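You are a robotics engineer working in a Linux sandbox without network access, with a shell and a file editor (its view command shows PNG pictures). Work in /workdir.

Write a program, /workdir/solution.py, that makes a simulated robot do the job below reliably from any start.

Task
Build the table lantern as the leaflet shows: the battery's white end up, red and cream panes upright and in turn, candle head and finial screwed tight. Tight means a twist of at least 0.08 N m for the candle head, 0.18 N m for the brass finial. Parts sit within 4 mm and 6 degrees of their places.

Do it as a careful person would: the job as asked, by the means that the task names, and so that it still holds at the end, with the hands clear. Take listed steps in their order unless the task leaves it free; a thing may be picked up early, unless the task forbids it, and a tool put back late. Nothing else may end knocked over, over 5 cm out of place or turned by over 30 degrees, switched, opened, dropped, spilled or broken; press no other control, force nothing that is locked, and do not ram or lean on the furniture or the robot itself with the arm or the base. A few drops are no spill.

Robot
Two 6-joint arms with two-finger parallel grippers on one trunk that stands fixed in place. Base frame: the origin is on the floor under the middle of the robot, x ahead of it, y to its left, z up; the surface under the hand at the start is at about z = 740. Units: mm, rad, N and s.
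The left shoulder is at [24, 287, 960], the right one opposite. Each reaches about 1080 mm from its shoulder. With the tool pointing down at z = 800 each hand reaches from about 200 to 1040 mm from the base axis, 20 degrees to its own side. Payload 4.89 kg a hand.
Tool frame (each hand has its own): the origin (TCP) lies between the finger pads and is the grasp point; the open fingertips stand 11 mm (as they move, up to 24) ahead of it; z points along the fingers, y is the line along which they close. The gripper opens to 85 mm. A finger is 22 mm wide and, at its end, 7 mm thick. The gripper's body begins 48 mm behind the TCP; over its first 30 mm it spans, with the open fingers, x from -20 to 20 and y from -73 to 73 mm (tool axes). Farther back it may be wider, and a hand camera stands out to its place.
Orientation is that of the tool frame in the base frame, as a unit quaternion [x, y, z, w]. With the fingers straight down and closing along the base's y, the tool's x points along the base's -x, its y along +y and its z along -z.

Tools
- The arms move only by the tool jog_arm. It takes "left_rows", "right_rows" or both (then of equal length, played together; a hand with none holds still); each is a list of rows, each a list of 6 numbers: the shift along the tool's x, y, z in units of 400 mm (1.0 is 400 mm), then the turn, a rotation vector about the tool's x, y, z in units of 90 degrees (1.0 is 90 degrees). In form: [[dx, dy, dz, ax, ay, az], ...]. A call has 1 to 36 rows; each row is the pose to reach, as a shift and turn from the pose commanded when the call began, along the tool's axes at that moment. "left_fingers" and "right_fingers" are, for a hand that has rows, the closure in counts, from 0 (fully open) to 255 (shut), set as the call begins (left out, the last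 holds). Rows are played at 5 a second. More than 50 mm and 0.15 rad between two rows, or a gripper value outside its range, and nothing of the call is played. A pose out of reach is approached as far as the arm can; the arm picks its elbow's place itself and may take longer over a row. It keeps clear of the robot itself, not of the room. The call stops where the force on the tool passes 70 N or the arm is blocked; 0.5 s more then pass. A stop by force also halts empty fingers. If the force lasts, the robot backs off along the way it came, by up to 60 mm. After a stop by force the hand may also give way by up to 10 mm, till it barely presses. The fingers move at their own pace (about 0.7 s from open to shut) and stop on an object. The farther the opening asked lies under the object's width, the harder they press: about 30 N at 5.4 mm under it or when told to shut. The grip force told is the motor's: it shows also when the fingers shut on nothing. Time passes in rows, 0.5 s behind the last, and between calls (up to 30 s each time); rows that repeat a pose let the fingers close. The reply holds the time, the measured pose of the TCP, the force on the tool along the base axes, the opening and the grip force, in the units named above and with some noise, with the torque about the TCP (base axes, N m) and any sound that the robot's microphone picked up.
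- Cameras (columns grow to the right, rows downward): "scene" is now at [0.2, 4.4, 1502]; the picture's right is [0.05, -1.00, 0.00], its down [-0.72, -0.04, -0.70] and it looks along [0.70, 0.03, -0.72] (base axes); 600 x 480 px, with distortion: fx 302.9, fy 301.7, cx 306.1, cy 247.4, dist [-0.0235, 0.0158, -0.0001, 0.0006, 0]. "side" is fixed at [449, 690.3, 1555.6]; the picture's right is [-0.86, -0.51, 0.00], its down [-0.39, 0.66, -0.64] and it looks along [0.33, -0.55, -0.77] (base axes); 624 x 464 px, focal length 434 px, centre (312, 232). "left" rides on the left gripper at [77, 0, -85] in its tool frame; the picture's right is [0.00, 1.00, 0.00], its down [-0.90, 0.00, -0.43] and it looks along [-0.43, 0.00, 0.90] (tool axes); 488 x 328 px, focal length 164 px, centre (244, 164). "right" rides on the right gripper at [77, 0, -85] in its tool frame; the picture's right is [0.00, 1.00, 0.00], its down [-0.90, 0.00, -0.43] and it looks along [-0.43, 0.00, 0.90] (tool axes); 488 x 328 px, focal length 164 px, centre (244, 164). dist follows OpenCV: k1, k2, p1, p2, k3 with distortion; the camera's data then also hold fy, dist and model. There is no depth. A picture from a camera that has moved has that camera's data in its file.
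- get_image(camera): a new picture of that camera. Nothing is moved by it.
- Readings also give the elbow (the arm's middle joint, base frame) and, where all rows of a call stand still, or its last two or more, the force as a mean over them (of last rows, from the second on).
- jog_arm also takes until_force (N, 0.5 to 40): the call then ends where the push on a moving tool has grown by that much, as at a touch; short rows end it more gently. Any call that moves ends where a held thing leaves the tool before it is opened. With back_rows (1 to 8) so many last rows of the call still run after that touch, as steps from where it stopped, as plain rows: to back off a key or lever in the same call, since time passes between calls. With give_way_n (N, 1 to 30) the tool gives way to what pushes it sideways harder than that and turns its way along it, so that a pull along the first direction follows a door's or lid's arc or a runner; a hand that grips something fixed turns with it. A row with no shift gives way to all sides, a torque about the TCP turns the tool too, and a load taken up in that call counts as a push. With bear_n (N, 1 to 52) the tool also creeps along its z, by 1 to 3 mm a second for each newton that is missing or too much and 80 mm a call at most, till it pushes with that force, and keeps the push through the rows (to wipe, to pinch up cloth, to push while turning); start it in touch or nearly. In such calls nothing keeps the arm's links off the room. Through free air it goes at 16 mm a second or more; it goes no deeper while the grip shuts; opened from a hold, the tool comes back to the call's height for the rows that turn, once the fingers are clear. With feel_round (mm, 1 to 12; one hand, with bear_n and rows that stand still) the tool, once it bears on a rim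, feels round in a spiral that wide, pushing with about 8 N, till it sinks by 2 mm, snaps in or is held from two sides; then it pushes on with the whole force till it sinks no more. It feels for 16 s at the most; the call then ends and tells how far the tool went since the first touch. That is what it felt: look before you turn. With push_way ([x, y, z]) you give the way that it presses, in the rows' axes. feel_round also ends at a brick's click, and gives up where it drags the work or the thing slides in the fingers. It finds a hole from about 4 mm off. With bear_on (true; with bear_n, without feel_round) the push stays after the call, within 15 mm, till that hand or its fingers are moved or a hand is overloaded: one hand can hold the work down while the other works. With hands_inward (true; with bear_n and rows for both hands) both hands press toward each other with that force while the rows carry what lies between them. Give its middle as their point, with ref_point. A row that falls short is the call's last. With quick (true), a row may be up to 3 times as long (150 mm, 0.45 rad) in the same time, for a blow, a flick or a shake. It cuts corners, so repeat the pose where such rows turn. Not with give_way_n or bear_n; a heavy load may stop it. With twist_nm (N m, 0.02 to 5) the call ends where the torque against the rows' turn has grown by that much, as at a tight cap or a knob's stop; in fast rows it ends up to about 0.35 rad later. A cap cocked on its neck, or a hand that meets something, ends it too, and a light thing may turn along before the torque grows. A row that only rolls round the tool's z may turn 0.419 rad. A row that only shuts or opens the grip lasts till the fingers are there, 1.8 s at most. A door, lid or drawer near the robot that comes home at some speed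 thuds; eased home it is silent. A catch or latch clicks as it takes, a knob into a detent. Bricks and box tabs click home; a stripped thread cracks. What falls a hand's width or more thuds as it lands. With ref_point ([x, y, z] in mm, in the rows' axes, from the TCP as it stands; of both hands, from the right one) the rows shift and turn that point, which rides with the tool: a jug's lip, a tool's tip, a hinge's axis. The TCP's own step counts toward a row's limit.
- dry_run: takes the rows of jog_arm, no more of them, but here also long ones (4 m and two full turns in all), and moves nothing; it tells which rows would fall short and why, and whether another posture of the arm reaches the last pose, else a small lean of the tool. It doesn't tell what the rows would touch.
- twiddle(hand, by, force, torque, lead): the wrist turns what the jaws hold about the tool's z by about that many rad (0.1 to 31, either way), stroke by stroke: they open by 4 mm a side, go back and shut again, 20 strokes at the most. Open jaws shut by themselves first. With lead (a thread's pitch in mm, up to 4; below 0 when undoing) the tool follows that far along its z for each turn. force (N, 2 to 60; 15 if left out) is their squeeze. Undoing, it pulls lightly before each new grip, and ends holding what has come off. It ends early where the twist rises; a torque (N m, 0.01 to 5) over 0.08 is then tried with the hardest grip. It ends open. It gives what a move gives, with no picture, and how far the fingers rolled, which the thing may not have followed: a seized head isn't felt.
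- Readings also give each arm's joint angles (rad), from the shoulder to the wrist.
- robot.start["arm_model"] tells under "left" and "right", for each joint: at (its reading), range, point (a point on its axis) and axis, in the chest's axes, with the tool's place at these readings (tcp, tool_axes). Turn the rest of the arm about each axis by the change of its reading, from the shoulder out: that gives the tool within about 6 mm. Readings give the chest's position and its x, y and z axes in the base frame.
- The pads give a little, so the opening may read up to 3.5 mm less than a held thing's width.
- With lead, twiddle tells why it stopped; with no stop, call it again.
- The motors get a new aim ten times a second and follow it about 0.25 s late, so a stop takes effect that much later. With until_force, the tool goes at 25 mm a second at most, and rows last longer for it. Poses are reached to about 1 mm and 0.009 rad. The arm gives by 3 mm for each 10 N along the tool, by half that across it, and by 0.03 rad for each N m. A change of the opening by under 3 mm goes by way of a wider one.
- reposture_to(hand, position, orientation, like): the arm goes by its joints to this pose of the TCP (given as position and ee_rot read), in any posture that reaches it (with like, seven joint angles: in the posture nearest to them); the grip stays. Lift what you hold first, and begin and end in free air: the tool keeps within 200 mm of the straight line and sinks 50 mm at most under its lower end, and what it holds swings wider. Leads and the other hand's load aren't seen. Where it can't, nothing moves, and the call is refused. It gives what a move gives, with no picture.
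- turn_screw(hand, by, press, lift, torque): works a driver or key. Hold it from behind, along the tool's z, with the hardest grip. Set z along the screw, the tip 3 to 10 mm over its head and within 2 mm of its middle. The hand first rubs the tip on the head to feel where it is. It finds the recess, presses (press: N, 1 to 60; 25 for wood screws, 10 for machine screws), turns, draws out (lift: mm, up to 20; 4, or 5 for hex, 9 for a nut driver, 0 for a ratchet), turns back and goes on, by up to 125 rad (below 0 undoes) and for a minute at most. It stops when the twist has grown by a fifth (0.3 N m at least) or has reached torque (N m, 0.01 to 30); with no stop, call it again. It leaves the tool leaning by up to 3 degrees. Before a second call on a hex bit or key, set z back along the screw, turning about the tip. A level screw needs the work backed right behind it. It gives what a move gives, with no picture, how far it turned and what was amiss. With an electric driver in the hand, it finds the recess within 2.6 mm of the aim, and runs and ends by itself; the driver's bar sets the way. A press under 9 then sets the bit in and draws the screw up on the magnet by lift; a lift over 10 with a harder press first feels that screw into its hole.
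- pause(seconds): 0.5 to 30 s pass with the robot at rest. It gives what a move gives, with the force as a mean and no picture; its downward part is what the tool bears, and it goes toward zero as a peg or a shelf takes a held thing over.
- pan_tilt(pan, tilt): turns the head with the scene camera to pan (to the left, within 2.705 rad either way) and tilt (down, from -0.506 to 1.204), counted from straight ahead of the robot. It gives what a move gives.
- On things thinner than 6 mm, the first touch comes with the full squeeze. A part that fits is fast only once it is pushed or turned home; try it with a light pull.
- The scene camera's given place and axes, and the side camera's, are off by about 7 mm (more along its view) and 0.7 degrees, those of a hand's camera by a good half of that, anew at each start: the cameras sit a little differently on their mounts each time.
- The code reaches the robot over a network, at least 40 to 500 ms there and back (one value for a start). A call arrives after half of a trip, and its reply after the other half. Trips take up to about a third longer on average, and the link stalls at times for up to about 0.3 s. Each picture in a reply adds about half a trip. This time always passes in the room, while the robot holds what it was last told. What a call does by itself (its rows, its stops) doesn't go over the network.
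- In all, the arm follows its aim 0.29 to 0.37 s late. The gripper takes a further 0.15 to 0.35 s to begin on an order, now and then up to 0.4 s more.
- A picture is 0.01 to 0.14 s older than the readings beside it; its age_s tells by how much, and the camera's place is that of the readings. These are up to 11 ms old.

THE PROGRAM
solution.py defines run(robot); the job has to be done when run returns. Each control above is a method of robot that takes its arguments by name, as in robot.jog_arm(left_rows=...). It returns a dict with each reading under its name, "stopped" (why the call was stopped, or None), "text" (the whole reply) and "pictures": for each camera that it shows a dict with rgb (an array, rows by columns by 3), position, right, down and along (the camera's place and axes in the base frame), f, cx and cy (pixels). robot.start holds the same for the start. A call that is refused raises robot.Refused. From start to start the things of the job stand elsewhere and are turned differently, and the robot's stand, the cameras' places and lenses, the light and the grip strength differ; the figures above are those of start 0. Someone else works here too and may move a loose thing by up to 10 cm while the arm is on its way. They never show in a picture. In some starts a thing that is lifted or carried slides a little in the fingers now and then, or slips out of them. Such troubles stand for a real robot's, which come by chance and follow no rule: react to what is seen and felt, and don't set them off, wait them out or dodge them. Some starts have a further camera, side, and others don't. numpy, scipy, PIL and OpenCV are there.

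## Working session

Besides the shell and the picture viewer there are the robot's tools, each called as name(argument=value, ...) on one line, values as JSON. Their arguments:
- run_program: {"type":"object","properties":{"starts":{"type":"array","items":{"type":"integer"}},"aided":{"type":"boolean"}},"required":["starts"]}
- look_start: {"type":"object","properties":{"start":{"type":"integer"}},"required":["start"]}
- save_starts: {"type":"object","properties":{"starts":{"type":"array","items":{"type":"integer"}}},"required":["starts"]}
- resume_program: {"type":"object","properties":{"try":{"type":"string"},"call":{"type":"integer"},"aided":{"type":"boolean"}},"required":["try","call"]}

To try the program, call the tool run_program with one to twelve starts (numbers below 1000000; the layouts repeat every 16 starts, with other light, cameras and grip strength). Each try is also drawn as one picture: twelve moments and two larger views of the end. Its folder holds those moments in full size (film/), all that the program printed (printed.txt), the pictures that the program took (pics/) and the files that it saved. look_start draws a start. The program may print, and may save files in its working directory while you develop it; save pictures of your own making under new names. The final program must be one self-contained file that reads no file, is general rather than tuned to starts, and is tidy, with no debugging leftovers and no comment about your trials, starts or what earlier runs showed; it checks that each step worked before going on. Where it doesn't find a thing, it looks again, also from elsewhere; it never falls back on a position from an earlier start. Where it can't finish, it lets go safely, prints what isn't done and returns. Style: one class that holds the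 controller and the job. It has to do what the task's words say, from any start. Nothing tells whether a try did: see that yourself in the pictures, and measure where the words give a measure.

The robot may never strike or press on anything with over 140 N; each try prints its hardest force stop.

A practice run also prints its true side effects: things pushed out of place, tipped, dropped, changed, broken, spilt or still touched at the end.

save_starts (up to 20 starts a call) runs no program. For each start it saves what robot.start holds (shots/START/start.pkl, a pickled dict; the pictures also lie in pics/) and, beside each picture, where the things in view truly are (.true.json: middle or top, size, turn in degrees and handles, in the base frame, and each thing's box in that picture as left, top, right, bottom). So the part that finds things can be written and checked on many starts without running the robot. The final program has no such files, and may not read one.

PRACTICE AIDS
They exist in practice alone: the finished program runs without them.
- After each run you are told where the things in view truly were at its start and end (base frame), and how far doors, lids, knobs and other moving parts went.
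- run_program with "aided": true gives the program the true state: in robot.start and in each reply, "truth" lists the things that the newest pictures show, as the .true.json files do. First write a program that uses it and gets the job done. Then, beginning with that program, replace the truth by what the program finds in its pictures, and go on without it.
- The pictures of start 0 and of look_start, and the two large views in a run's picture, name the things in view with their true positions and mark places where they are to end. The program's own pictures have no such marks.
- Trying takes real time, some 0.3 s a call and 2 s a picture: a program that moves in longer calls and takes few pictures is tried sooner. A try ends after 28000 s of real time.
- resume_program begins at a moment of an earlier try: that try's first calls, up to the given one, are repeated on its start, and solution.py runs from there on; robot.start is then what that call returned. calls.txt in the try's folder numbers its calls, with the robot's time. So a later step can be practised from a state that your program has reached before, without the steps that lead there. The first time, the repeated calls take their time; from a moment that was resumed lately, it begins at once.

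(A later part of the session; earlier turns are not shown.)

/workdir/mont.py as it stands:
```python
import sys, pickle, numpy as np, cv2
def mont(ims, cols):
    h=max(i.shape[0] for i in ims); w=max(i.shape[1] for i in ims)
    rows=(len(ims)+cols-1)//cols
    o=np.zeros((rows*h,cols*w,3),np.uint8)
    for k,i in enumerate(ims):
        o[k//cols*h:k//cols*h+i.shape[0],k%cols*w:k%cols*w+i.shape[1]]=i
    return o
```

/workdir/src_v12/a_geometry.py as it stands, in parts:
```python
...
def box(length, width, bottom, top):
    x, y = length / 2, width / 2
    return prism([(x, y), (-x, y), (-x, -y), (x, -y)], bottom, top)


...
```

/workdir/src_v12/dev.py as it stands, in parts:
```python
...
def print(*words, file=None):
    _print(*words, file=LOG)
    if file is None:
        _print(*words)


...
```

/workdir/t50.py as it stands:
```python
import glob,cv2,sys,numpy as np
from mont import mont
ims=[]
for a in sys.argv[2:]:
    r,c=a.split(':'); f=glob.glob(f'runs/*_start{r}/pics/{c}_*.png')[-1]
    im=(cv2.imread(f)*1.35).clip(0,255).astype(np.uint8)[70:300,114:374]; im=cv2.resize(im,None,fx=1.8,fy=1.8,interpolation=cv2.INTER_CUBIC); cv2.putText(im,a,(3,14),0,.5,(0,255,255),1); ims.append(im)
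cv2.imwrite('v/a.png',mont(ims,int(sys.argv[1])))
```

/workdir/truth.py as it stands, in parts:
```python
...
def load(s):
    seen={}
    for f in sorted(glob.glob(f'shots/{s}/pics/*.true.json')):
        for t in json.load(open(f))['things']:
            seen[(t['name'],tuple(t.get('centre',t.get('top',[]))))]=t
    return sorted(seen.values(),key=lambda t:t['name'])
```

run_program(starts=[145,146,147,148,149,150,151,152,153,154])

```text
start 145: the program ran to its end; ended at 1454 s after 609 calls; force stops 0; side effects: none; picture: runs/041_start145/film.png
truly, at the start (base frame, mm): lantern base middle [664.0, 50.0, 772.0], turned 105.0 degrees; lantern post middle [796.0, 359.0, 817.0], turned 172.0 degrees; red lantern pane middle [800.0, -130.0, 808.0], turned 10.0 degrees; lantern post middle [786.0, 290.0, 817.0], turned 172.0 degrees; cream lantern pane middle [818.0, -233.0, 808.0], turned 10.0 degrees; lantern post middle [775.0, 220.0, 817.0], turned 172.0 degrees; red lantern pane middle [806.0, -164.0, 808.0], turned 10.0 degrees; lantern post middle [849.0, 351.0, 817.0], turned 172.0 degrees; cream lantern pane middle [824.0, -267.0, 808.0], turned 10.0 degrees; lantern post middle [839.0, 282.0, 817.0], turned 172.0 degrees; red lantern pane middle [812.0, -199.0, 808.0], turned 10.0 degrees; lantern post middle [829.0, 212.0, 817.0], turned 172.0 degrees; cream lantern pane middle [830.0, -302.0, 808.0], turned 10.0 degrees; blue battery middle [749.0, 432.0, 764.0], turned 3.0 degrees; frosted chimney middle [598.0, -125.0, 790.0], turned 60.0 degrees; lantern crown middle [603.0, 286.0, 779.0], turned -177.0 degrees
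truly, at the end (base frame, mm): lantern base middle [664.0, 44.0, 772.0], turned 88.0 degrees; lantern post middle [666.0, 114.0, 821.0], turned 88.0 degrees; red lantern pane middle [727.0, 41.0, 828.0], turned 88.0 degrees; lantern post middle [726.0, 77.0, 821.0], turned 28.0 degrees; cream lantern pane middle [697.0, 97.0, 828.0], turned -31.0 degrees; lantern post middle [724.0, 7.0, 821.0], turned -32.0 degrees; red lantern pane middle [635.0, 98.0, 829.0], turned 29.0 degrees; lantern post middle [662.0, -26.0, 821.0], turned -92.0 degrees; cream lantern pane middle [602.0, 46.0, 828.0], turned 88.0 degrees; lantern post middle [602.0, 11.0, 821.0], turned -152.0 degrees; red lantern pane middle [632.0, -9.0, 828.0], turned -32.0 degrees; lantern post middle [605.0, 81.0, 821.0], turned 148.0 degrees; cream lantern pane middle [693.0, -11.0, 828.0], turned 28.0 degrees; blue battery middle [665.0, 44.0, 797.0], turned -1.0 degrees; frosted chimney middle [664.0, 43.0, 816.0], turned 76.0 degrees; lantern crown middle [666.0, 44.0, 921.0], turned 147.0 degrees
the pane slipped out of the fingers; looking again
The lantern is built.

start 146: the program ran to its end; ended at 1698 s after 676 calls; force stops 0; side effects: none; picture: runs/041_start146/film.png
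truly, at the start (base frame, mm): lantern base middle [836.0, 143.0, 772.0], turned -92.0 degrees; lantern post middle [870.0, 507.0, 817.0], turned 179.0 degrees; red lantern pane middle [924.0, -12.0, 808.0], turned -3.0 degrees; lantern post middle [869.0, 437.0, 817.0], turned 179.0 degrees; cream lantern pane middle [918.0, -117.0, 808.0], turned -3.0 degrees; lantern post middle [868.0, 367.0, 817.0], turned 179.0 degrees; red lantern pane middle [922.0, -47.0, 808.0], turned -3.0 degrees; lantern post middle [924.0, 506.0, 817.0], turned 179.0 degrees; cream lantern pane middle [917.0, -152.0, 808.0], turned -3.0 degrees; lantern post middle [923.0, 436.0, 817.0], turned 179.0 degrees; red lantern pane middle [920.0, -82.0, 808.0], turned -3.0 degrees; lantern post middle [922.0, 366.0, 817.0], turned 179.0 degrees; cream lantern pane middle [915.0, -186.0, 808.0], turned -3.0 degrees; blue battery middle [596.0, 182.0, 764.0], turned 72.0 degrees; frosted chimney middle [699.0, 228.0, 790.0], turned -69.0 degrees; lantern crown middle [706.0, 383.0, 779.0], turned -99.0 degrees
truly, at the end (base frame, mm): lantern base middle [691.0, 51.0, 772.0], turned -90.0 degrees; lantern post middle [691.0, 121.0, 821.0], turned 90.0 degrees; red lantern pane middle [753.0, 52.0, 828.0], turned 90.0 degrees; lantern post middle [752.0, 87.0, 821.0], turned 30.0 degrees; cream lantern pane middle [723.0, 105.0, 828.0], turned -29.0 degrees; lantern post middle [752.0, 17.0, 821.0], turned -30.0 degrees; red lantern pane middle [660.0, 105.0, 829.0], turned 30.0 degrees; lantern post middle [692.0, -18.0, 821.0], turned -90.0 degrees; cream lantern pane middle [629.0, 52.0, 828.0], turned 90.0 degrees; lantern post middle [630.0, 17.0, 821.0], turned -150.0 degrees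; red lantern pane middle [660.0, -2.0, 828.0], turned -29.0 degrees; lantern post middle [631.0, 87.0, 821.0], turned 150.0 degrees; cream lantern pane middle [723.0, -2.0, 829.0], turned 30.0 degrees; blue battery middle [692.0, 52.0, 797.0], turned 55.0 degrees; frosted chimney middle [692.0, 52.0, 816.0], turned -84.0 degrees; lantern crown middle [691.0, 52.0, 921.0], turned -152.0 degrees
The lantern is built.

start 147: the program ran to its end; ended at 1634 s after 655 calls; force stops 0; side effects: none; picture: runs/041_start147/film.png
truly, at the start (base frame, mm): lantern base middle [776.0, 104.0, 772.0], turned 90.0 degrees; lantern post middle [791.0, 394.0, 817.0], turned 178.0 degrees; red lantern pane middle [774.0, -61.0, 808.0], turned 1.0 degrees; lantern post middle [788.0, 325.0, 817.0], turned 178.0 degrees; cream lantern pane middle [776.0, -166.0, 808.0], turned 1.0 degrees; lantern post middle [785.0, 255.0, 817.0], turned 178.0 degrees; red lantern pane middle [774.0, -96.0, 808.0], turned 1.0 degrees; lantern post middle [845.0, 392.0, 817.0], turned 178.0 degrees; cream lantern pane middle [776.0, -201.0, 808.0], turned 1.0 degrees; lantern post middle [842.0, 322.0, 817.0], turned 178.0 degrees; red lantern pane middle [775.0, -131.0, 808.0], turned 1.0 degrees; lantern post middle [839.0, 252.0, 817.0], turned 178.0 degrees; cream lantern pane middle [777.0, -236.0, 808.0], turned 1.0 degrees; blue battery middle [845.0, 522.0, 764.0], turned 139.0 degrees; frosted chimney middle [607.0, 1.0, 790.0], turned 162.0 degrees; lantern crown middle [644.0, 329.0, 779.0], turned -98.0 degrees
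truly, at the end (base frame, mm): lantern base middle [681.0, 45.0, 772.0], turned 93.0 degrees; lantern post middle [677.0, 115.0, 821.0], turned 94.0 degrees; red lantern pane middle [743.0, 49.0, 828.0], turned -87.0 degrees; lantern post middle [739.0, 84.0, 821.0], turned 34.0 degrees; cream lantern pane middle [709.0, 101.0, 828.0], turned -26.0 degrees; lantern post middle [744.0, 13.0, 821.0], turned -27.0 degrees; red lantern pane middle [647.0, 97.0, 829.0], turned 34.0 degrees; lantern post middle [685.0, -25.0, 821.0], turned -87.0 degrees; cream lantern pane middle [619.0, 42.0, 829.0], turned 93.0 degrees; lantern post middle [622.0, 7.0, 821.0], turned -147.0 degrees; red lantern pane middle [652.0, -10.0, 828.0], turned -27.0 degrees; lantern post middle [619.0, 76.0, 821.0], turned 153.0 degrees; cream lantern pane middle [715.0, -7.0, 828.0], turned 33.0 degrees; blue battery middle [680.0, 45.0, 797.0], turned 96.0 degrees; frosted chimney middle [681.0, 46.0, 816.0], turned 165.0 degrees; lantern crown middle [682.0, 46.0, 921.0], turned -149.0 degrees
The lantern is built.

start 148: the program ran to its end; ended at 1587 s after 665 calls; force stops 0; side effects: none; picture: runs/041_start148/film.png
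truly, at the start (base frame, mm): lantern base middle [807.0, 262.0, 772.0], turned -90.0 degrees; lantern post middle [798.0, 574.0, 817.0], turned -175.0 degrees; red lantern pane middle [869.0, 67.0, 808.0], turned -5.0 degrees; lantern post middle [805.0, 505.0, 817.0], turned -175.0 degrees; cream lantern pane middle [859.0, -37.0, 808.0], turned -5.0 degrees; lantern post middle [811.0, 435.0, 817.0], turned -175.0 degrees; red lantern pane middle [866.0, 32.0, 808.0], turned -5.0 degrees; lantern post middle [852.0, 579.0, 817.0], turned -175.0 degrees; cream lantern pane middle [856.0, -72.0, 808.0], turned -5.0 degrees; lantern post middle [858.0, 510.0, 817.0], turned -175.0 degrees; red lantern pane middle [862.0, -2.0, 808.0], turned -5.0 degrees; lantern post middle [865.0, 440.0, 817.0], turned -175.0 degrees; cream lantern pane middle [852.0, -107.0, 808.0], turned -5.0 degrees; blue battery middle [913.0, 692.0, 764.0], turned 148.0 degrees; frosted chimney middle [591.0, 203.0, 790.0], turned 166.0 degrees; lantern crown middle [651.0, 502.0, 779.0], turned -96.0 degrees
truly, at the end (base frame, mm): lantern base middle [656.0, 75.0, 772.0], turned -87.0 degrees; lantern post middle [653.0, 144.0, 821.0], turned 92.0 degrees; red lantern pane middle [718.0, 77.0, 828.0], turned -88.0 degrees; lantern post middle [715.0, 112.0, 821.0], turned 32.0 degrees; cream lantern pane middle [685.0, 130.0, 828.0], turned -27.0 degrees; lantern post middle [718.0, 42.0, 821.0], turned -28.0 degrees; red lantern pane middle [622.0, 127.0, 828.0], turned 32.0 degrees; lantern post middle [659.0, 5.0, 821.0], turned -88.0 degrees; cream lantern pane middle [594.0, 71.0, 828.0], turned 92.0 degrees; lantern post middle [597.0, 37.0, 821.0], turned -148.0 degrees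; red lantern pane middle [628.0, 19.0, 828.0], turned -28.0 degrees; lantern post middle [594.0, 107.0, 821.0], turned 152.0 degrees; cream lantern pane middle [689.0, 22.0, 828.0], turned 32.0 degrees; blue battery middle [656.0, 74.0, 797.0], turned 108.0 degrees; frosted chimney middle [656.0, 74.0, 816.0], turned 154.0 degrees; lantern crown middle [656.0, 74.0, 921.0], turned -149.0 degrees
The lantern is built.

start 149: the program ran to its end; ended at 1586 s after 677 calls; force stops 0; side effects: none; picture: runs/041_start149/film.png
truly, at the start (base frame, mm): lantern base middle [782.0, 278.0, 772.0], turned -91.0 degrees; lantern post middle [847.0, 612.0, 817.0], turned -176.0 degrees; red lantern pane middle [855.0, 52.0, 808.0], turned 3.0 degrees; lantern post middle [852.0, 542.0, 817.0], turned -176.0 degrees; cream lantern pane middle [860.0, -53.0, 808.0], turned 3.0 degrees; lantern post middle [856.0, 473.0, 817.0], turned -176.0 degrees; red lantern pane middle [857.0, 17.0, 808.0], turned 3.0 degrees; lantern post middle [901.0, 616.0, 817.0], turned -176.0 degrees; cream lantern pane middle [862.0, -88.0, 808.0], turned 3.0 degrees; lantern post middle [906.0, 546.0, 817.0], turned -176.0 degrees; red lantern pane middle [859.0, -18.0, 808.0], turned 3.0 degrees; lantern post middle [910.0, 476.0, 817.0], turned -176.0 degrees; cream lantern pane middle [864.0, -123.0, 808.0], turned 3.0 degrees; blue battery middle [577.0, 452.0, 764.0], turned 58.0 degrees; frosted chimney middle [586.0, 341.0, 790.0], turned 43.0 degrees; lantern crown middle [701.0, 504.0, 779.0], turned -86.0 degrees
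truly, at the end (base frame, mm): lantern base middle [684.0, 103.0, 772.0], turned -85.0 degrees; lantern post middle [678.0, 173.0, 821.0], turned 95.0 degrees; red lantern pane middle [746.0, 109.0, 828.0], turned -86.0 degrees; lantern post middle [742.0, 143.0, 821.0], turned 35.0 degrees; cream lantern pane middle [711.0, 159.0, 828.0], turned -25.0 degrees; lantern post middle [748.0, 73.0, 821.0], turned -26.0 degrees; red lantern pane middle [648.0, 155.0, 828.0], turned 34.0 degrees; lantern post middle [690.0, 34.0, 821.0], turned -85.0 degrees; cream lantern pane middle [622.0, 98.0, 828.0], turned 94.0 degrees; lantern post middle [626.0, 63.0, 821.0], turned -146.0 degrees; red lantern pane middle [658.0, 47.0, 828.0], turned -26.0 degrees; lantern post middle [620.0, 133.0, 821.0], turned 154.0 degrees; cream lantern pane middle [720.0, 52.0, 828.0], turned 34.0 degrees; blue battery middle [683.0, 103.0, 797.0], turned 34.0 degrees; frosted chimney middle [685.0, 103.0, 816.0], turned 32.0 degrees; lantern crown middle [684.0, 103.0, 921.0], turned -145.0 degrees
the pane slipped out of the fingers; looking again
The lantern is built.

start 150: the program ran to its end; ended at 1698 s after 668 calls; force stops 0; side effects: none; picture: runs/041_start150/film.png
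truly, at the start (base frame, mm): lantern base middle [829.0, 259.0, 772.0], turned -102.0 degrees; lantern post middle [818.0, 562.0, 817.0], turned 175.0 degrees; red lantern pane middle [828.0, 103.0, 808.0], turned 21.0 degrees; lantern post middle [813.0, 493.0, 817.0], turned 175.0 degrees; cream lantern pane middle [866.0, 5.0, 808.0], turned 21.0 degrees; lantern post middle [807.0, 423.0, 817.0], turned 175.0 degrees; red lantern pane middle [841.0, 71.0, 808.0], turned 21.0 degrees; lantern post middle [872.0, 558.0, 817.0], turned 175.0 degrees; cream lantern pane middle [878.0, -27.0, 808.0], turned 21.0 degrees; lantern post middle [867.0, 488.0, 817.0], turned 175.0 degrees; red lantern pane middle [853.0, 38.0, 808.0], turned 21.0 degrees; lantern post middle [861.0, 419.0, 817.0], turned 175.0 degrees; cream lantern pane middle [891.0, -60.0, 808.0], turned 21.0 degrees; blue battery middle [865.0, 646.0, 764.0], turned 111.0 degrees; frosted chimney middle [653.0, 135.0, 790.0], turned -112.0 degrees; lantern crown middle [627.0, 489.0, 779.0], turned -89.0 degrees
truly, at the end (base frame, mm): lantern base middle [678.0, 126.0, 772.0], turned -142.0 degrees; lantern post middle [668.0, 195.0, 821.0], turned 99.0 degrees; red lantern pane middle [740.0, 135.0, 829.0], turned -82.0 degrees; lantern post middle [733.0, 169.0, 821.0], turned 38.0 degrees; cream lantern pane middle [702.0, 184.0, 828.0], turned -21.0 degrees; lantern post middle [743.0, 100.0, 821.0], turned -22.0 degrees; red lantern pane middle [640.0, 175.0, 828.0], turned 40.0 degrees; lantern post middle [689.0, 56.0, 821.0], turned -82.0 degrees; cream lantern pane middle [617.0, 117.0, 829.0], turned 98.0 degrees; lantern post middle [623.0, 82.0, 821.0], turned -142.0 degrees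; red lantern pane middle [655.0, 68.0, 828.0], turned -21.0 degrees; lantern post middle [613.0, 151.0, 821.0], turned 158.0 degrees; cream lantern pane middle [717.0, 77.0, 828.0], turned 40.0 degrees; blue battery middle [678.0, 126.0, 797.0], turned -178.0 degrees; frosted chimney middle [678.0, 125.0, 816.0], turned -104.0 degrees; lantern crown middle [678.0, 126.0, 921.0], turned -144.0 degrees
the crown slipped out of the fingers; looking again
The lantern is built.

start 151: the program ran to its end; ended at 1507 s after 613 calls; force stops 0; side effects: none; picture: runs/041_start151/film.png
truly, at the start (base frame, mm): lantern base middle [803.0, 101.0, 772.0], turned -90.0 degrees; lantern post middle [797.0, 391.0, 817.0], turned -171.0 degrees; red lantern pane middle [845.0, -106.0, 808.0], turned -2.0 degrees; lantern post middle [809.0, 322.0, 817.0], turned -171.0 degrees; cream lantern pane middle [841.0, -211.0, 808.0], turned -2.0 degrees; lantern post middle [820.0, 253.0, 817.0], turned -171.0 degrees; red lantern pane middle [844.0, -141.0, 808.0], turned -2.0 degrees; lantern post middle [851.0, 400.0, 817.0], turned -171.0 degrees; cream lantern pane middle [840.0, -246.0, 808.0], turned -2.0 degrees; lantern post middle [862.0, 331.0, 817.0], turned -171.0 degrees; red lantern pane middle [843.0, -176.0, 808.0], turned -2.0 degrees; lantern post middle [874.0, 262.0, 817.0], turned -171.0 degrees; cream lantern pane middle [839.0, -281.0, 808.0], turned -2.0 degrees; blue battery middle [762.0, 592.0, 764.0], turned -9.0 degrees; frosted chimney middle [642.0, 105.0, 790.0], turned -32.0 degrees; lantern crown middle [633.0, 340.0, 779.0], turned -90.0 degrees
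truly, at the end (base frame, mm): lantern base middle [688.0, 29.0, 772.0], turned -97.0 degrees; lantern post middle [697.0, 98.0, 821.0], turned 82.0 degrees; red lantern pane middle [750.0, 21.0, 828.0], turned 83.0 degrees; lantern post middle [753.0, 56.0, 821.0], turned 22.0 degrees; cream lantern pane middle [725.0, 78.0, 829.0], turned -37.0 degrees; lantern post middle [744.0, -14.0, 821.0], turned -37.0 degrees; red lantern pane middle [664.0, 86.0, 828.0], turned 23.0 degrees; lantern post middle [679.0, -40.0, 821.0], turned -97.0 degrees; cream lantern pane middle [627.0, 38.0, 829.0], turned 83.0 degrees; lantern post middle [624.0, 2.0, 821.0], turned -157.0 degrees; red lantern pane middle [651.0, -20.0, 828.0], turned -37.0 degrees; lantern post middle [633.0, 71.0, 821.0], turned 143.0 degrees; cream lantern pane middle [712.0, -28.0, 828.0], turned 23.0 degrees; blue battery middle [688.0, 29.0, 797.0], turned -77.0 degrees; frosted chimney middle [688.0, 29.0, 816.0], turned -40.0 degrees; lantern crown middle [688.0, 29.0, 921.0], turned -100.0 degrees
The lantern is built.

start 152: the program ran to its end; ended at 1642 s after 659 calls; force stops 0; side effects: none; picture: runs/041_start152/film.png
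truly, at the start (base frame, mm): lantern base middle [754.0, 200.0, 772.0], turned -91.0 degrees; lantern post middle [827.0, 516.0, 817.0], turned -174.0 degrees; red lantern pane middle [788.0, 45.0, 808.0], turned 2.0 degrees; lantern post middle [834.0, 446.0, 817.0], turned -174.0 degrees; cream lantern pane middle [792.0, -60.0, 808.0], turned 2.0 degrees; lantern post middle [841.0, 377.0, 817.0], turned -174.0 degrees; red lantern pane middle [789.0, 10.0, 808.0], turned 2.0 degrees; lantern post middle [881.0, 521.0, 817.0], turned -174.0 degrees; cream lantern pane middle [793.0, -95.0, 808.0], turned 2.0 degrees; lantern post middle [888.0, 452.0, 817.0], turned -174.0 degrees; red lantern pane middle [790.0, -25.0, 808.0], turned 2.0 degrees; lantern post middle [895.0, 382.0, 817.0], turned -174.0 degrees; cream lantern pane middle [794.0, -130.0, 808.0], turned 2.0 degrees; blue battery middle [1021.0, 486.0, 764.0], turned 55.0 degrees; frosted chimney middle [637.0, 50.0, 790.0], turned -101.0 degrees; lantern crown middle [695.0, 436.0, 779.0], turned -89.0 degrees
truly, at the end (base frame, mm): lantern base middle [649.0, 96.0, 772.0], turned -85.0 degrees; lantern post middle [643.0, 166.0, 821.0], turned 95.0 degrees; red lantern pane middle [712.0, 102.0, 828.0], turned -85.0 degrees; lantern post middle [707.0, 137.0, 821.0], turned 35.0 degrees; cream lantern pane middle [676.0, 153.0, 828.0], turned -25.0 degrees; lantern post middle [713.0, 67.0, 821.0], turned -25.0 degrees; red lantern pane middle [614.0, 148.0, 828.0], turned 35.0 degrees; lantern post middle [656.0, 27.0, 821.0], turned -84.0 degrees; cream lantern pane middle [587.0, 91.0, 828.0], turned 96.0 degrees; lantern post middle [593.0, 56.0, 821.0], turned -145.0 degrees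; red lantern pane middle [624.0, 40.0, 828.0], turned -25.0 degrees; lantern post middle [585.0, 126.0, 821.0], turned 155.0 degrees; cream lantern pane middle [685.0, 45.0, 828.0], turned 36.0 degrees; blue battery middle [650.0, 97.0, 797.0], turned 75.0 degrees; frosted chimney middle [650.0, 97.0, 816.0], turned -96.0 degrees; lantern crown middle [649.0, 97.0, 921.0], turned -146.0 degrees
The lantern is built.

start 153: the program ran to its end; ended at 1675 s after 686 calls; force stops 0; side effects: none; picture: runs/041_start153/film.png
truly, at the start (base frame, mm): lantern base middle [810.0, 191.0, 772.0], turned -62.0 degrees; lantern post middle [846.0, 522.0, 817.0], turned 173.0 degrees; red lantern pane middle [868.0, 6.0, 808.0], turned 2.0 degrees; lantern post middle [838.0, 452.0, 817.0], turned 173.0 degrees; cream lantern pane middle [871.0, -99.0, 808.0], turned 2.0 degrees; lantern post middle [830.0, 383.0, 817.0], turned 173.0 degrees; red lantern pane middle [869.0, -29.0, 808.0], turned 2.0 degrees; lantern post middle [900.0, 515.0, 817.0], turned 173.0 degrees; cream lantern pane middle [872.0, -134.0, 808.0], turned 2.0 degrees; lantern post middle [892.0, 446.0, 817.0], turned 173.0 degrees; red lantern pane middle [870.0, -64.0, 808.0], turned 2.0 degrees; lantern post middle [884.0, 376.0, 817.0], turned 173.0 degrees; cream lantern pane middle [873.0, -169.0, 808.0], turned 2.0 degrees; blue battery middle [758.0, 464.0, 764.0], turned 142.0 degrees; frosted chimney middle [596.0, 217.0, 790.0], turned 108.0 degrees; lantern crown middle [639.0, 454.0, 779.0], turned 84.0 degrees
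truly, at the end (base frame, mm): lantern base middle [653.0, -32.0, 772.0], turned -99.0 degrees; lantern post middle [665.0, 37.0, 821.0], turned 81.0 degrees; red lantern pane middle [714.0, -42.0, 828.0], turned 81.0 degrees; lantern post middle [718.0, -7.0, 821.0], turned 21.0 degrees; cream lantern pane middle [692.0, 16.0, 828.0], turned -39.0 degrees; lantern post middle [708.0, -76.0, 821.0], turned -38.0 degrees; red lantern pane middle [632.0, 26.0, 828.0], turned 22.0 degrees; lantern post middle [642.0, -102.0, 821.0], turned -99.0 degrees; cream lantern pane middle [592.0, -23.0, 829.0], turned 81.0 degrees; lantern post middle [588.0, -57.0, 821.0], turned -159.0 degrees; red lantern pane middle [614.0, -81.0, 828.0], turned -39.0 degrees; lantern post middle [599.0, 11.0, 821.0], turned 141.0 degrees; cream lantern pane middle [676.0, -91.0, 828.0], turned 22.0 degrees; blue battery middle [653.0, -32.0, 797.0], turned 89.0 degrees; frosted chimney middle [653.0, -32.0, 816.0], turned 84.0 degrees; lantern crown middle [653.0, -33.0, 921.0], turned 19.0 degrees
the candle head has moved; looking again
The lantern is built.

start 154: the program ran to its end; ended at 1719 s after 635 calls; force stops 0; side effects: none; picture: runs/041_start154/film.png
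truly, at the start (base frame, mm): lantern base middle [766.0, 60.0, 772.0], turned 172.0 degrees; lantern post middle [744.0, 357.0, 817.0], turned -171.0 degrees; red lantern pane middle [802.0, -96.0, 808.0], turned 2.0 degrees; lantern post middle [755.0, 288.0, 817.0], turned -171.0 degrees; cream lantern pane middle [805.0, -201.0, 808.0], turned 2.0 degrees; lantern post middle [765.0, 219.0, 817.0], turned -171.0 degrees; red lantern pane middle [803.0, -131.0, 808.0], turned 2.0 degrees; lantern post middle [797.0, 365.0, 817.0], turned -171.0 degrees; cream lantern pane middle [806.0, -236.0, 808.0], turned 2.0 degrees; lantern post middle [808.0, 296.0, 817.0], turned -171.0 degrees; red lantern pane middle [804.0, -166.0, 808.0], turned 2.0 degrees; lantern post middle [819.0, 227.0, 817.0], turned -171.0 degrees; cream lantern pane middle [807.0, -271.0, 808.0], turned 2.0 degrees; blue battery middle [780.0, 495.0, 764.0], turned 7.0 degrees; frosted chimney middle [557.0, -65.0, 790.0], turned -109.0 degrees; lantern crown middle [593.0, 301.0, 779.0], turned -11.0 degrees
truly, at the end (base frame, mm): lantern base middle [690.0, 25.0, 772.0], turned 147.0 degrees; lantern post middle [694.0, 95.0, 821.0], turned 86.0 degrees; red lantern pane middle [752.0, 21.0, 828.0], turned 86.0 degrees; lantern post middle [752.0, 57.0, 821.0], turned 26.0 degrees; cream lantern pane middle [724.0, 77.0, 828.0], turned -34.0 degrees; lantern post middle [748.0, -13.0, 821.0], turned -33.0 degrees; red lantern pane middle [662.0, 81.0, 828.0], turned 27.0 degrees; lantern post middle [686.0, -45.0, 821.0], turned -94.0 degrees; cream lantern pane middle [627.0, 29.0, 828.0], turned 86.0 degrees; lantern post middle [627.0, -7.0, 821.0], turned -154.0 degrees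; red lantern pane middle [656.0, -27.0, 828.0], turned -34.0 degrees; lantern post middle [631.0, 63.0, 821.0], turned 147.0 degrees; cream lantern pane middle [717.0, -30.0, 828.0], turned 26.0 degrees; frosted chimney middle [690.0, 26.0, 816.0], turned -97.0 degrees; lantern crown middle [690.0, 25.0, 921.0], turned -34.0 degrees; lantern roof middle [690.0, 25.0, 923.0], turned 86.0 degrees
the pane slipped out of the fingers; looking again
the finial slipped out of the fingers; looking again
The lantern is built.
```

```bash
cd /workdir && python3 - <<'EOF'
import glob,cv2,os,json,numpy as np
from mont import mont
num=lambda f:int(os.path.basename(f).split('_')[0])
ims=[]
for r in sorted(glob.glob('runs/041_start*')):
    F=sorted([f for f in glob.glob(r+'/pics/*.png') if f.endswith(('left.png','right.png'))],key=num)
    tw=[int(l.split()[0]) for l in open(r+'/calls.txt') if 'twiddle' in l]
    before=[f for f in F if num(f)<tw[0]-1]
    pos=lambda f:np.array(json.load(open(f[:-3]+'json'))['position'])
    hand=[f for f in before[-14:]]
    k=len(before)-1
    while k>0 and not (pos(before[k])[2]<900 and np.linalg.norm((pos(before[k])-pos(before[-1]))[:2])>60): k-=1
    pick=before[k-3] if r[-3:]!='153' else before[k-7]
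    for f in [pick]+F[-3:]:
        im=cv2.imread(f); im=(im*1.4).clip(0,255).astype(np.uint8)[90:280,164:324]; im=cv2.resize(im,None,fx=1.4,fy=1.4,interpolation=cv2.INTER_CUBIC); cv2.putText(im,r[-3:]+':'+str(num(f)),(3,14),0,.5,(255,0,255),1); ims.append(im)
    if r[-3:] in ('145','149','154'):
        print(r[-3:],' '.join(os.path.basename(f)[:-4].replace('_left','L').replace('_right','R')+':'+','.join(str(int(x)) for x in pos(f)) for f in F if 340<num(f)<590))
cv2.imwrite('v/a.png',mont(ims,8))
EOF
```

```text
145 344L:582,-23,1017 348L:584,-24,966 351L:583,-24,1021 357R:731,-220,1024 359R:737,-220,1023 361R:750,-288,1023 364R:725,-151,1023 366R:722,-136,1023 368R:723,-138,993 375R:722,-138,977 378R:724,-35,1125 386R:724,-37,969 389R:725,-36,1020 392R:728,-170,1026 394R:728,-171,995 402R:729,-171,976 405R:565,63,1126 411R:566,61,971 414R:566,61,1022 417R:735,-206,1025 419R:735,-206,996 427R:735,-207,977 430R:564,29,1126 436R:564,29,969 439R:563,29,1020 442R:739,-241,1024 444R:740,-241,994 450R:740,-240,977 453R:632,136,1128 459R:631,137,969 462R:631,136,1020 465R:747,-273,1023 467R:748,-275,993 480R:868,-167,1027 482R:711,-271,1026 485R:872,-370,1026 487R:745,-269,1025 489R:745,-267,994 495R:744,-268,977 498R:596,-33,1125 504R:598,-34,969 507R:599,-33,1021 511R:754,-308,1024 513R:754,-308,994 519R:752,-309,977 522R:625,-49,1126 531R:624,-50,969 534R:623,-50,1020 540L:521,283,1023 542L:524,279,939 549L:524,280,891 553L:597,83,1064 555L:597,83,1064 557L:597,83,1064 561L:597,83,1020 564L:597,83,1089 569R:523,-300,1023 572R:525,-300,905 580R:526,-300,892 585R:594,4,1131 587R:594,4,1131 589R:594,4,1131
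149 343L:588,62,1016 348L:588,62,967 351L:588,61,1021 355L:898,621,1031 357L:900,620,1011 366L:899,621,993 369L:581,125,1016 373L:580,124,967 376L:581,124,1021 379L:896,692,1028 381L:898,691,1008 390L:896,692,992 393L:616,25,1013 398L:614,25,967 401L:614,25,1021 408R:776,-68,1025 410R:770,-42,1026 412R:785,-106,1024 414R:740,12,1026 420L:775,47,1025 422L:776,52,994 430L:778,52,976 434L:739,186,1128 440L:741,185,969 443L:741,185,1019 446L:769,22,1023 448L:776,18,993 456L:779,15,976 459L:584,109,1128 467L:587,109,968 470L:587,110,1020 473L:759,-19,1003 475L:760,-20,971 483L:761,-19,963 485L:572,87,1115 492L:568,86,955 495L:568,86,997 498L:761,-54,1001 500L:760,-53,971 507L:761,-53,961 510L:618,203,1111 517L:620,201,954 520L:620,202,998 525R:787,-82,1023 527R:786,-82,991 534R:786,-85,977 537R:629,19,1127 547R:628,19,968 550R:629,21,1020 553R:787,-120,1026 555R:788,-119,996 562R:787,-121,975 565R:655,4,1127 569R:658,6,1095 573R:621,-269,972 581R:621,-269,958 588R:742,-168,1129
154 344L:592,63,967 347L:592,62,1021 351L:787,440,1032 353L:787,441,1012 358L:786,442,992 361L:607,-40,1012 365L:609,-40,967 368L:608,-40,1021 374R:731,-194,1024 376R:729,-185,1024 378R:733,-255,1024 380R:728,-116,1025 382R:725,-90,1024 384R:726,-93,993 391R:725,-92,976 395R:748,-57,1126 400R:750,-56,967 403R:749,-55,1018 406R:725,-127,1025 408R:726,-127,993 414R:728,-125,977 418R:592,49,1126 423R:594,49,969 426R:593,49,1020 429R:726,-160,1025 431R:726,-161,994 443R:730,-162,977 445R:594,14,1129 451R:593,15,969 454R:592,15,1020 457R:729,-196,1025 459R:728,-197,996 468R:730,-195,977 471R:660,119,1128 476R:661,120,969 479R:661,120,1019 482R:730,-232,1026 484R:730,-232,995 499R:851,-130,1027 501R:699,-243,1028 503R:865,-333,1027 506R:735,-223,1027 508R:733,-225,995 515R:730,-222,984 518R:622,-45,1134 525R:623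,-49,977 528R:622,-48,1020 531R:733,-264,1024 533R:732,-266,995 541R:731,-266,976 545R:648,-66,1127 552R:650,-64,968 555R:649,-63,1018 560L:515,319,1025 562L:518,315,940 569L:518,316,891 574L:629,67,1064 576L:628,67,1063 578L:628,67,1063 582L:626,67,1021 585L:626,67,1089
```

View /workdir/v/a.png

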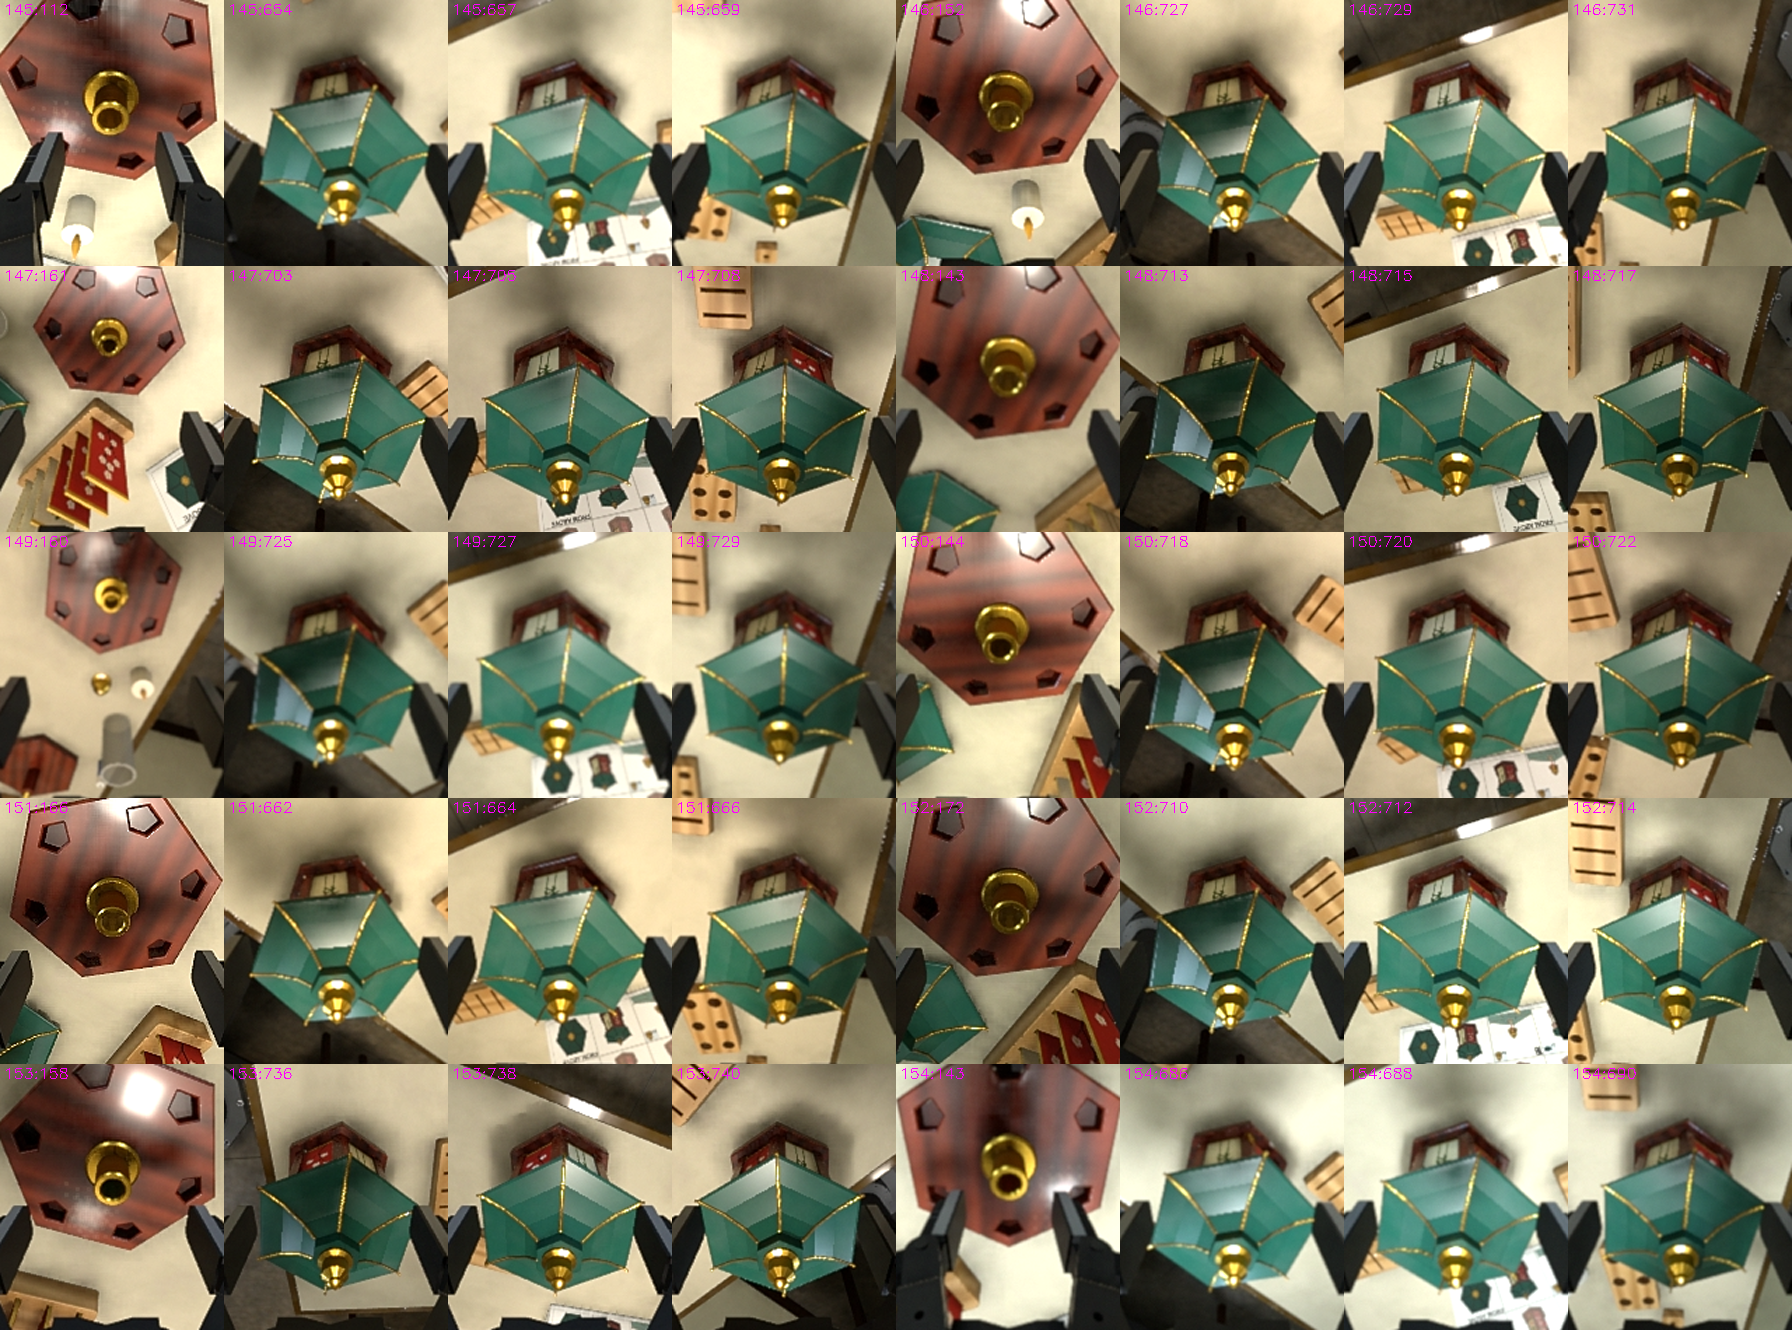

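```bash
cd /workdir && python3 - <<'EOF'
import glob,cv2,os,json,numpy as np
from mont import mont
num=lambda f:int(os.path.basename(f).split('_')[0])
pos=lambda f:np.array(json.load(open(f[:-3]+'json'))['position'])
ims=[]
def add(r,f,box=(90,280,164,324),z=1.4):
    im=(cv2.imread(f)*1.3).clip(0,255).astype(np.uint8)[box[0]:box[1],box[2]:box[3]]; im=cv2.resize(im,None,fx=z,fy=z,interpolation=cv2.INTER_CUBIC); cv2.putText(im,r[-3:]+':'+str(num(f)),(3,14),0,.5,(255,255,0),1); ims.append(im)
for r in sorted(glob.glob('runs/041_start*')):
    F=sorted([f for f in glob.glob(r+'/pics/*.png') if f.endswith(('left.png','right.png')) and num(f)>0],key=num)
    L=[l.split()[3] for l in open(r+'/calls.txt') if len(l.split())>3]
    n=L[:L.index('twiddle')].count('get_image')
    k=n-1
    while not (pos(F[k])[2]<900 and np.linalg.norm((pos(F[k])-pos(F[n-1]))[:2])>60): k-=1
    while pos(F[k-1])[2]>pos(F[k])[2]-8: k-=1
    add(r,F[k-2]); add(r,F[k-1])
    if r[-3:]=='149': print(' '.join(os.path.basename(f)[:-4]+':'+','.join(str(int(x)) for x in pos(f)) for f in F if 560<num(f)<680))
cv2.imwrite('v/b.png',mont(ims,8))
EOF
```

```text
562_right:787,-121,975 565_right:655,4,1127 569_right:658,6,1095 573_right:621,-269,972 581_right:621,-269,958 588_right:742,-168,1129 590_right:587,-273,1129 592_right:748,-371,1129 595_right:743,-166,1023 597_right:586,-272,1022 599_right:748,-369,1023 601_right:621,-270,1022 604_right:623,-269,987 612_right:621,-271,971 616_right:656,4,1130 622_right:657,5,970 625_right:657,6,1022 630_left:642,454,1022 632_left:640,457,938 642_left:638,459,891 647_left:615,136,1065 649_left:615,136,1065 651_left:615,136,1065 656_left:616,135,1021 659_left:617,135,1088 665_right:591,-89,1024 667_right:592,-90,906 676_right:590,-93,892 679_right:621,58,1131
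```

View /workdir/v/b.png

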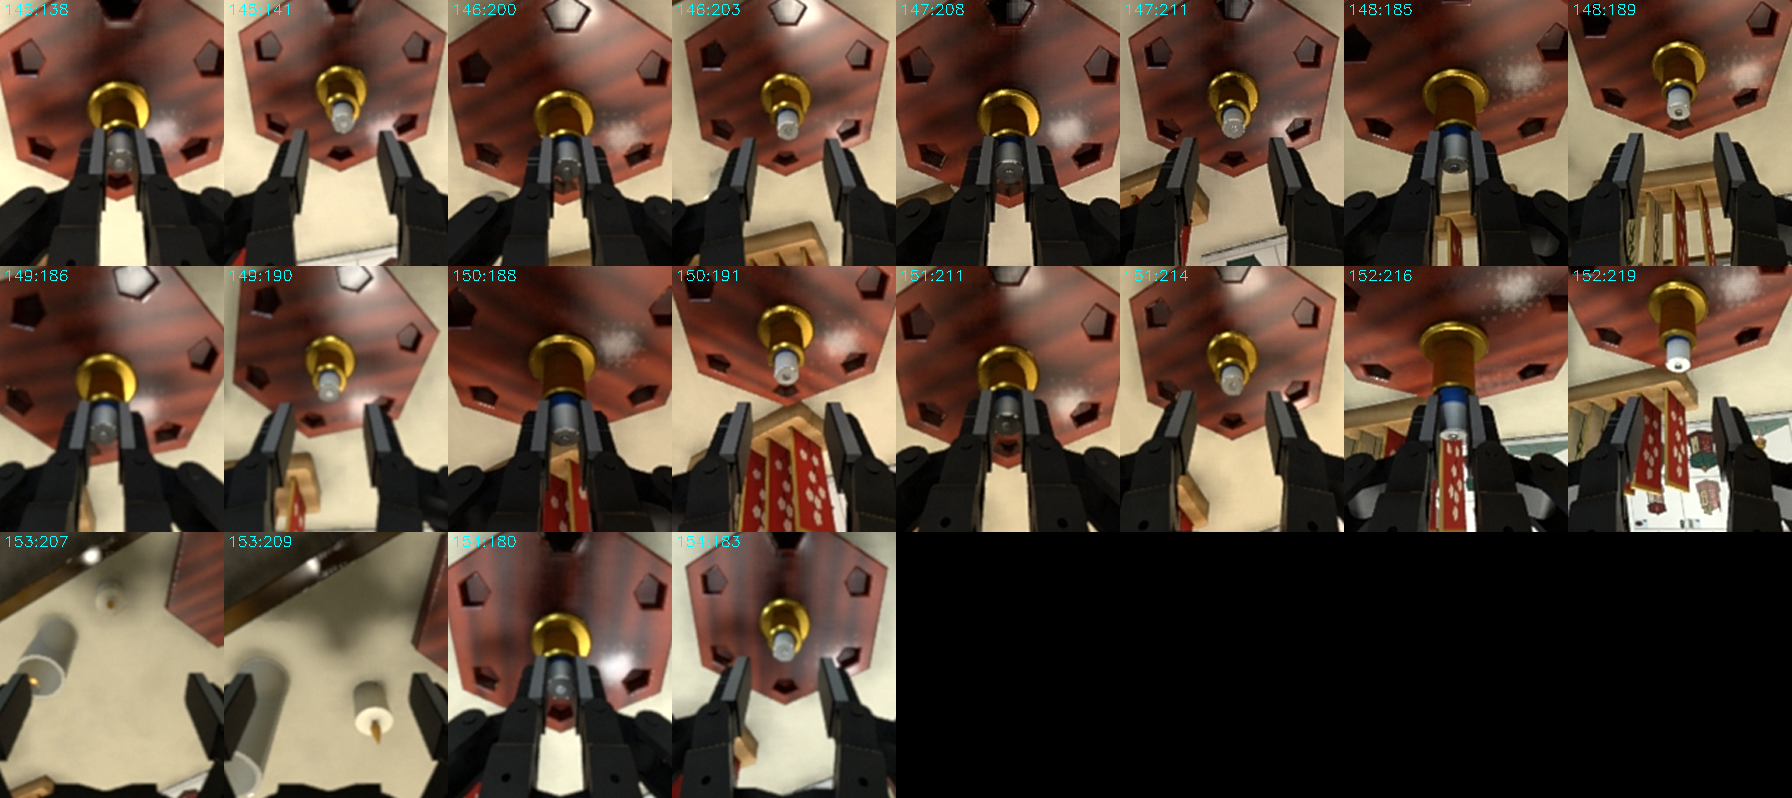

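```bash
cd /workdir && cmp solution.py final_v12.py && echo same && python3 -m py_compile solution.py && wc -l solution.py && grep -c '^class ' solution.py && grep -nE "open\(|imwrite|pickle|truth|np\.save|np\.load" solution.py | head; python3 t50.py 3 145:489 145:507 149:604 149:625 154:508 154:528; ls -la v/a.png
```

```text
same
2191 solution.py
1
-rw-r--r-- 1 agent agent 1544777 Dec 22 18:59 v/a.png
```

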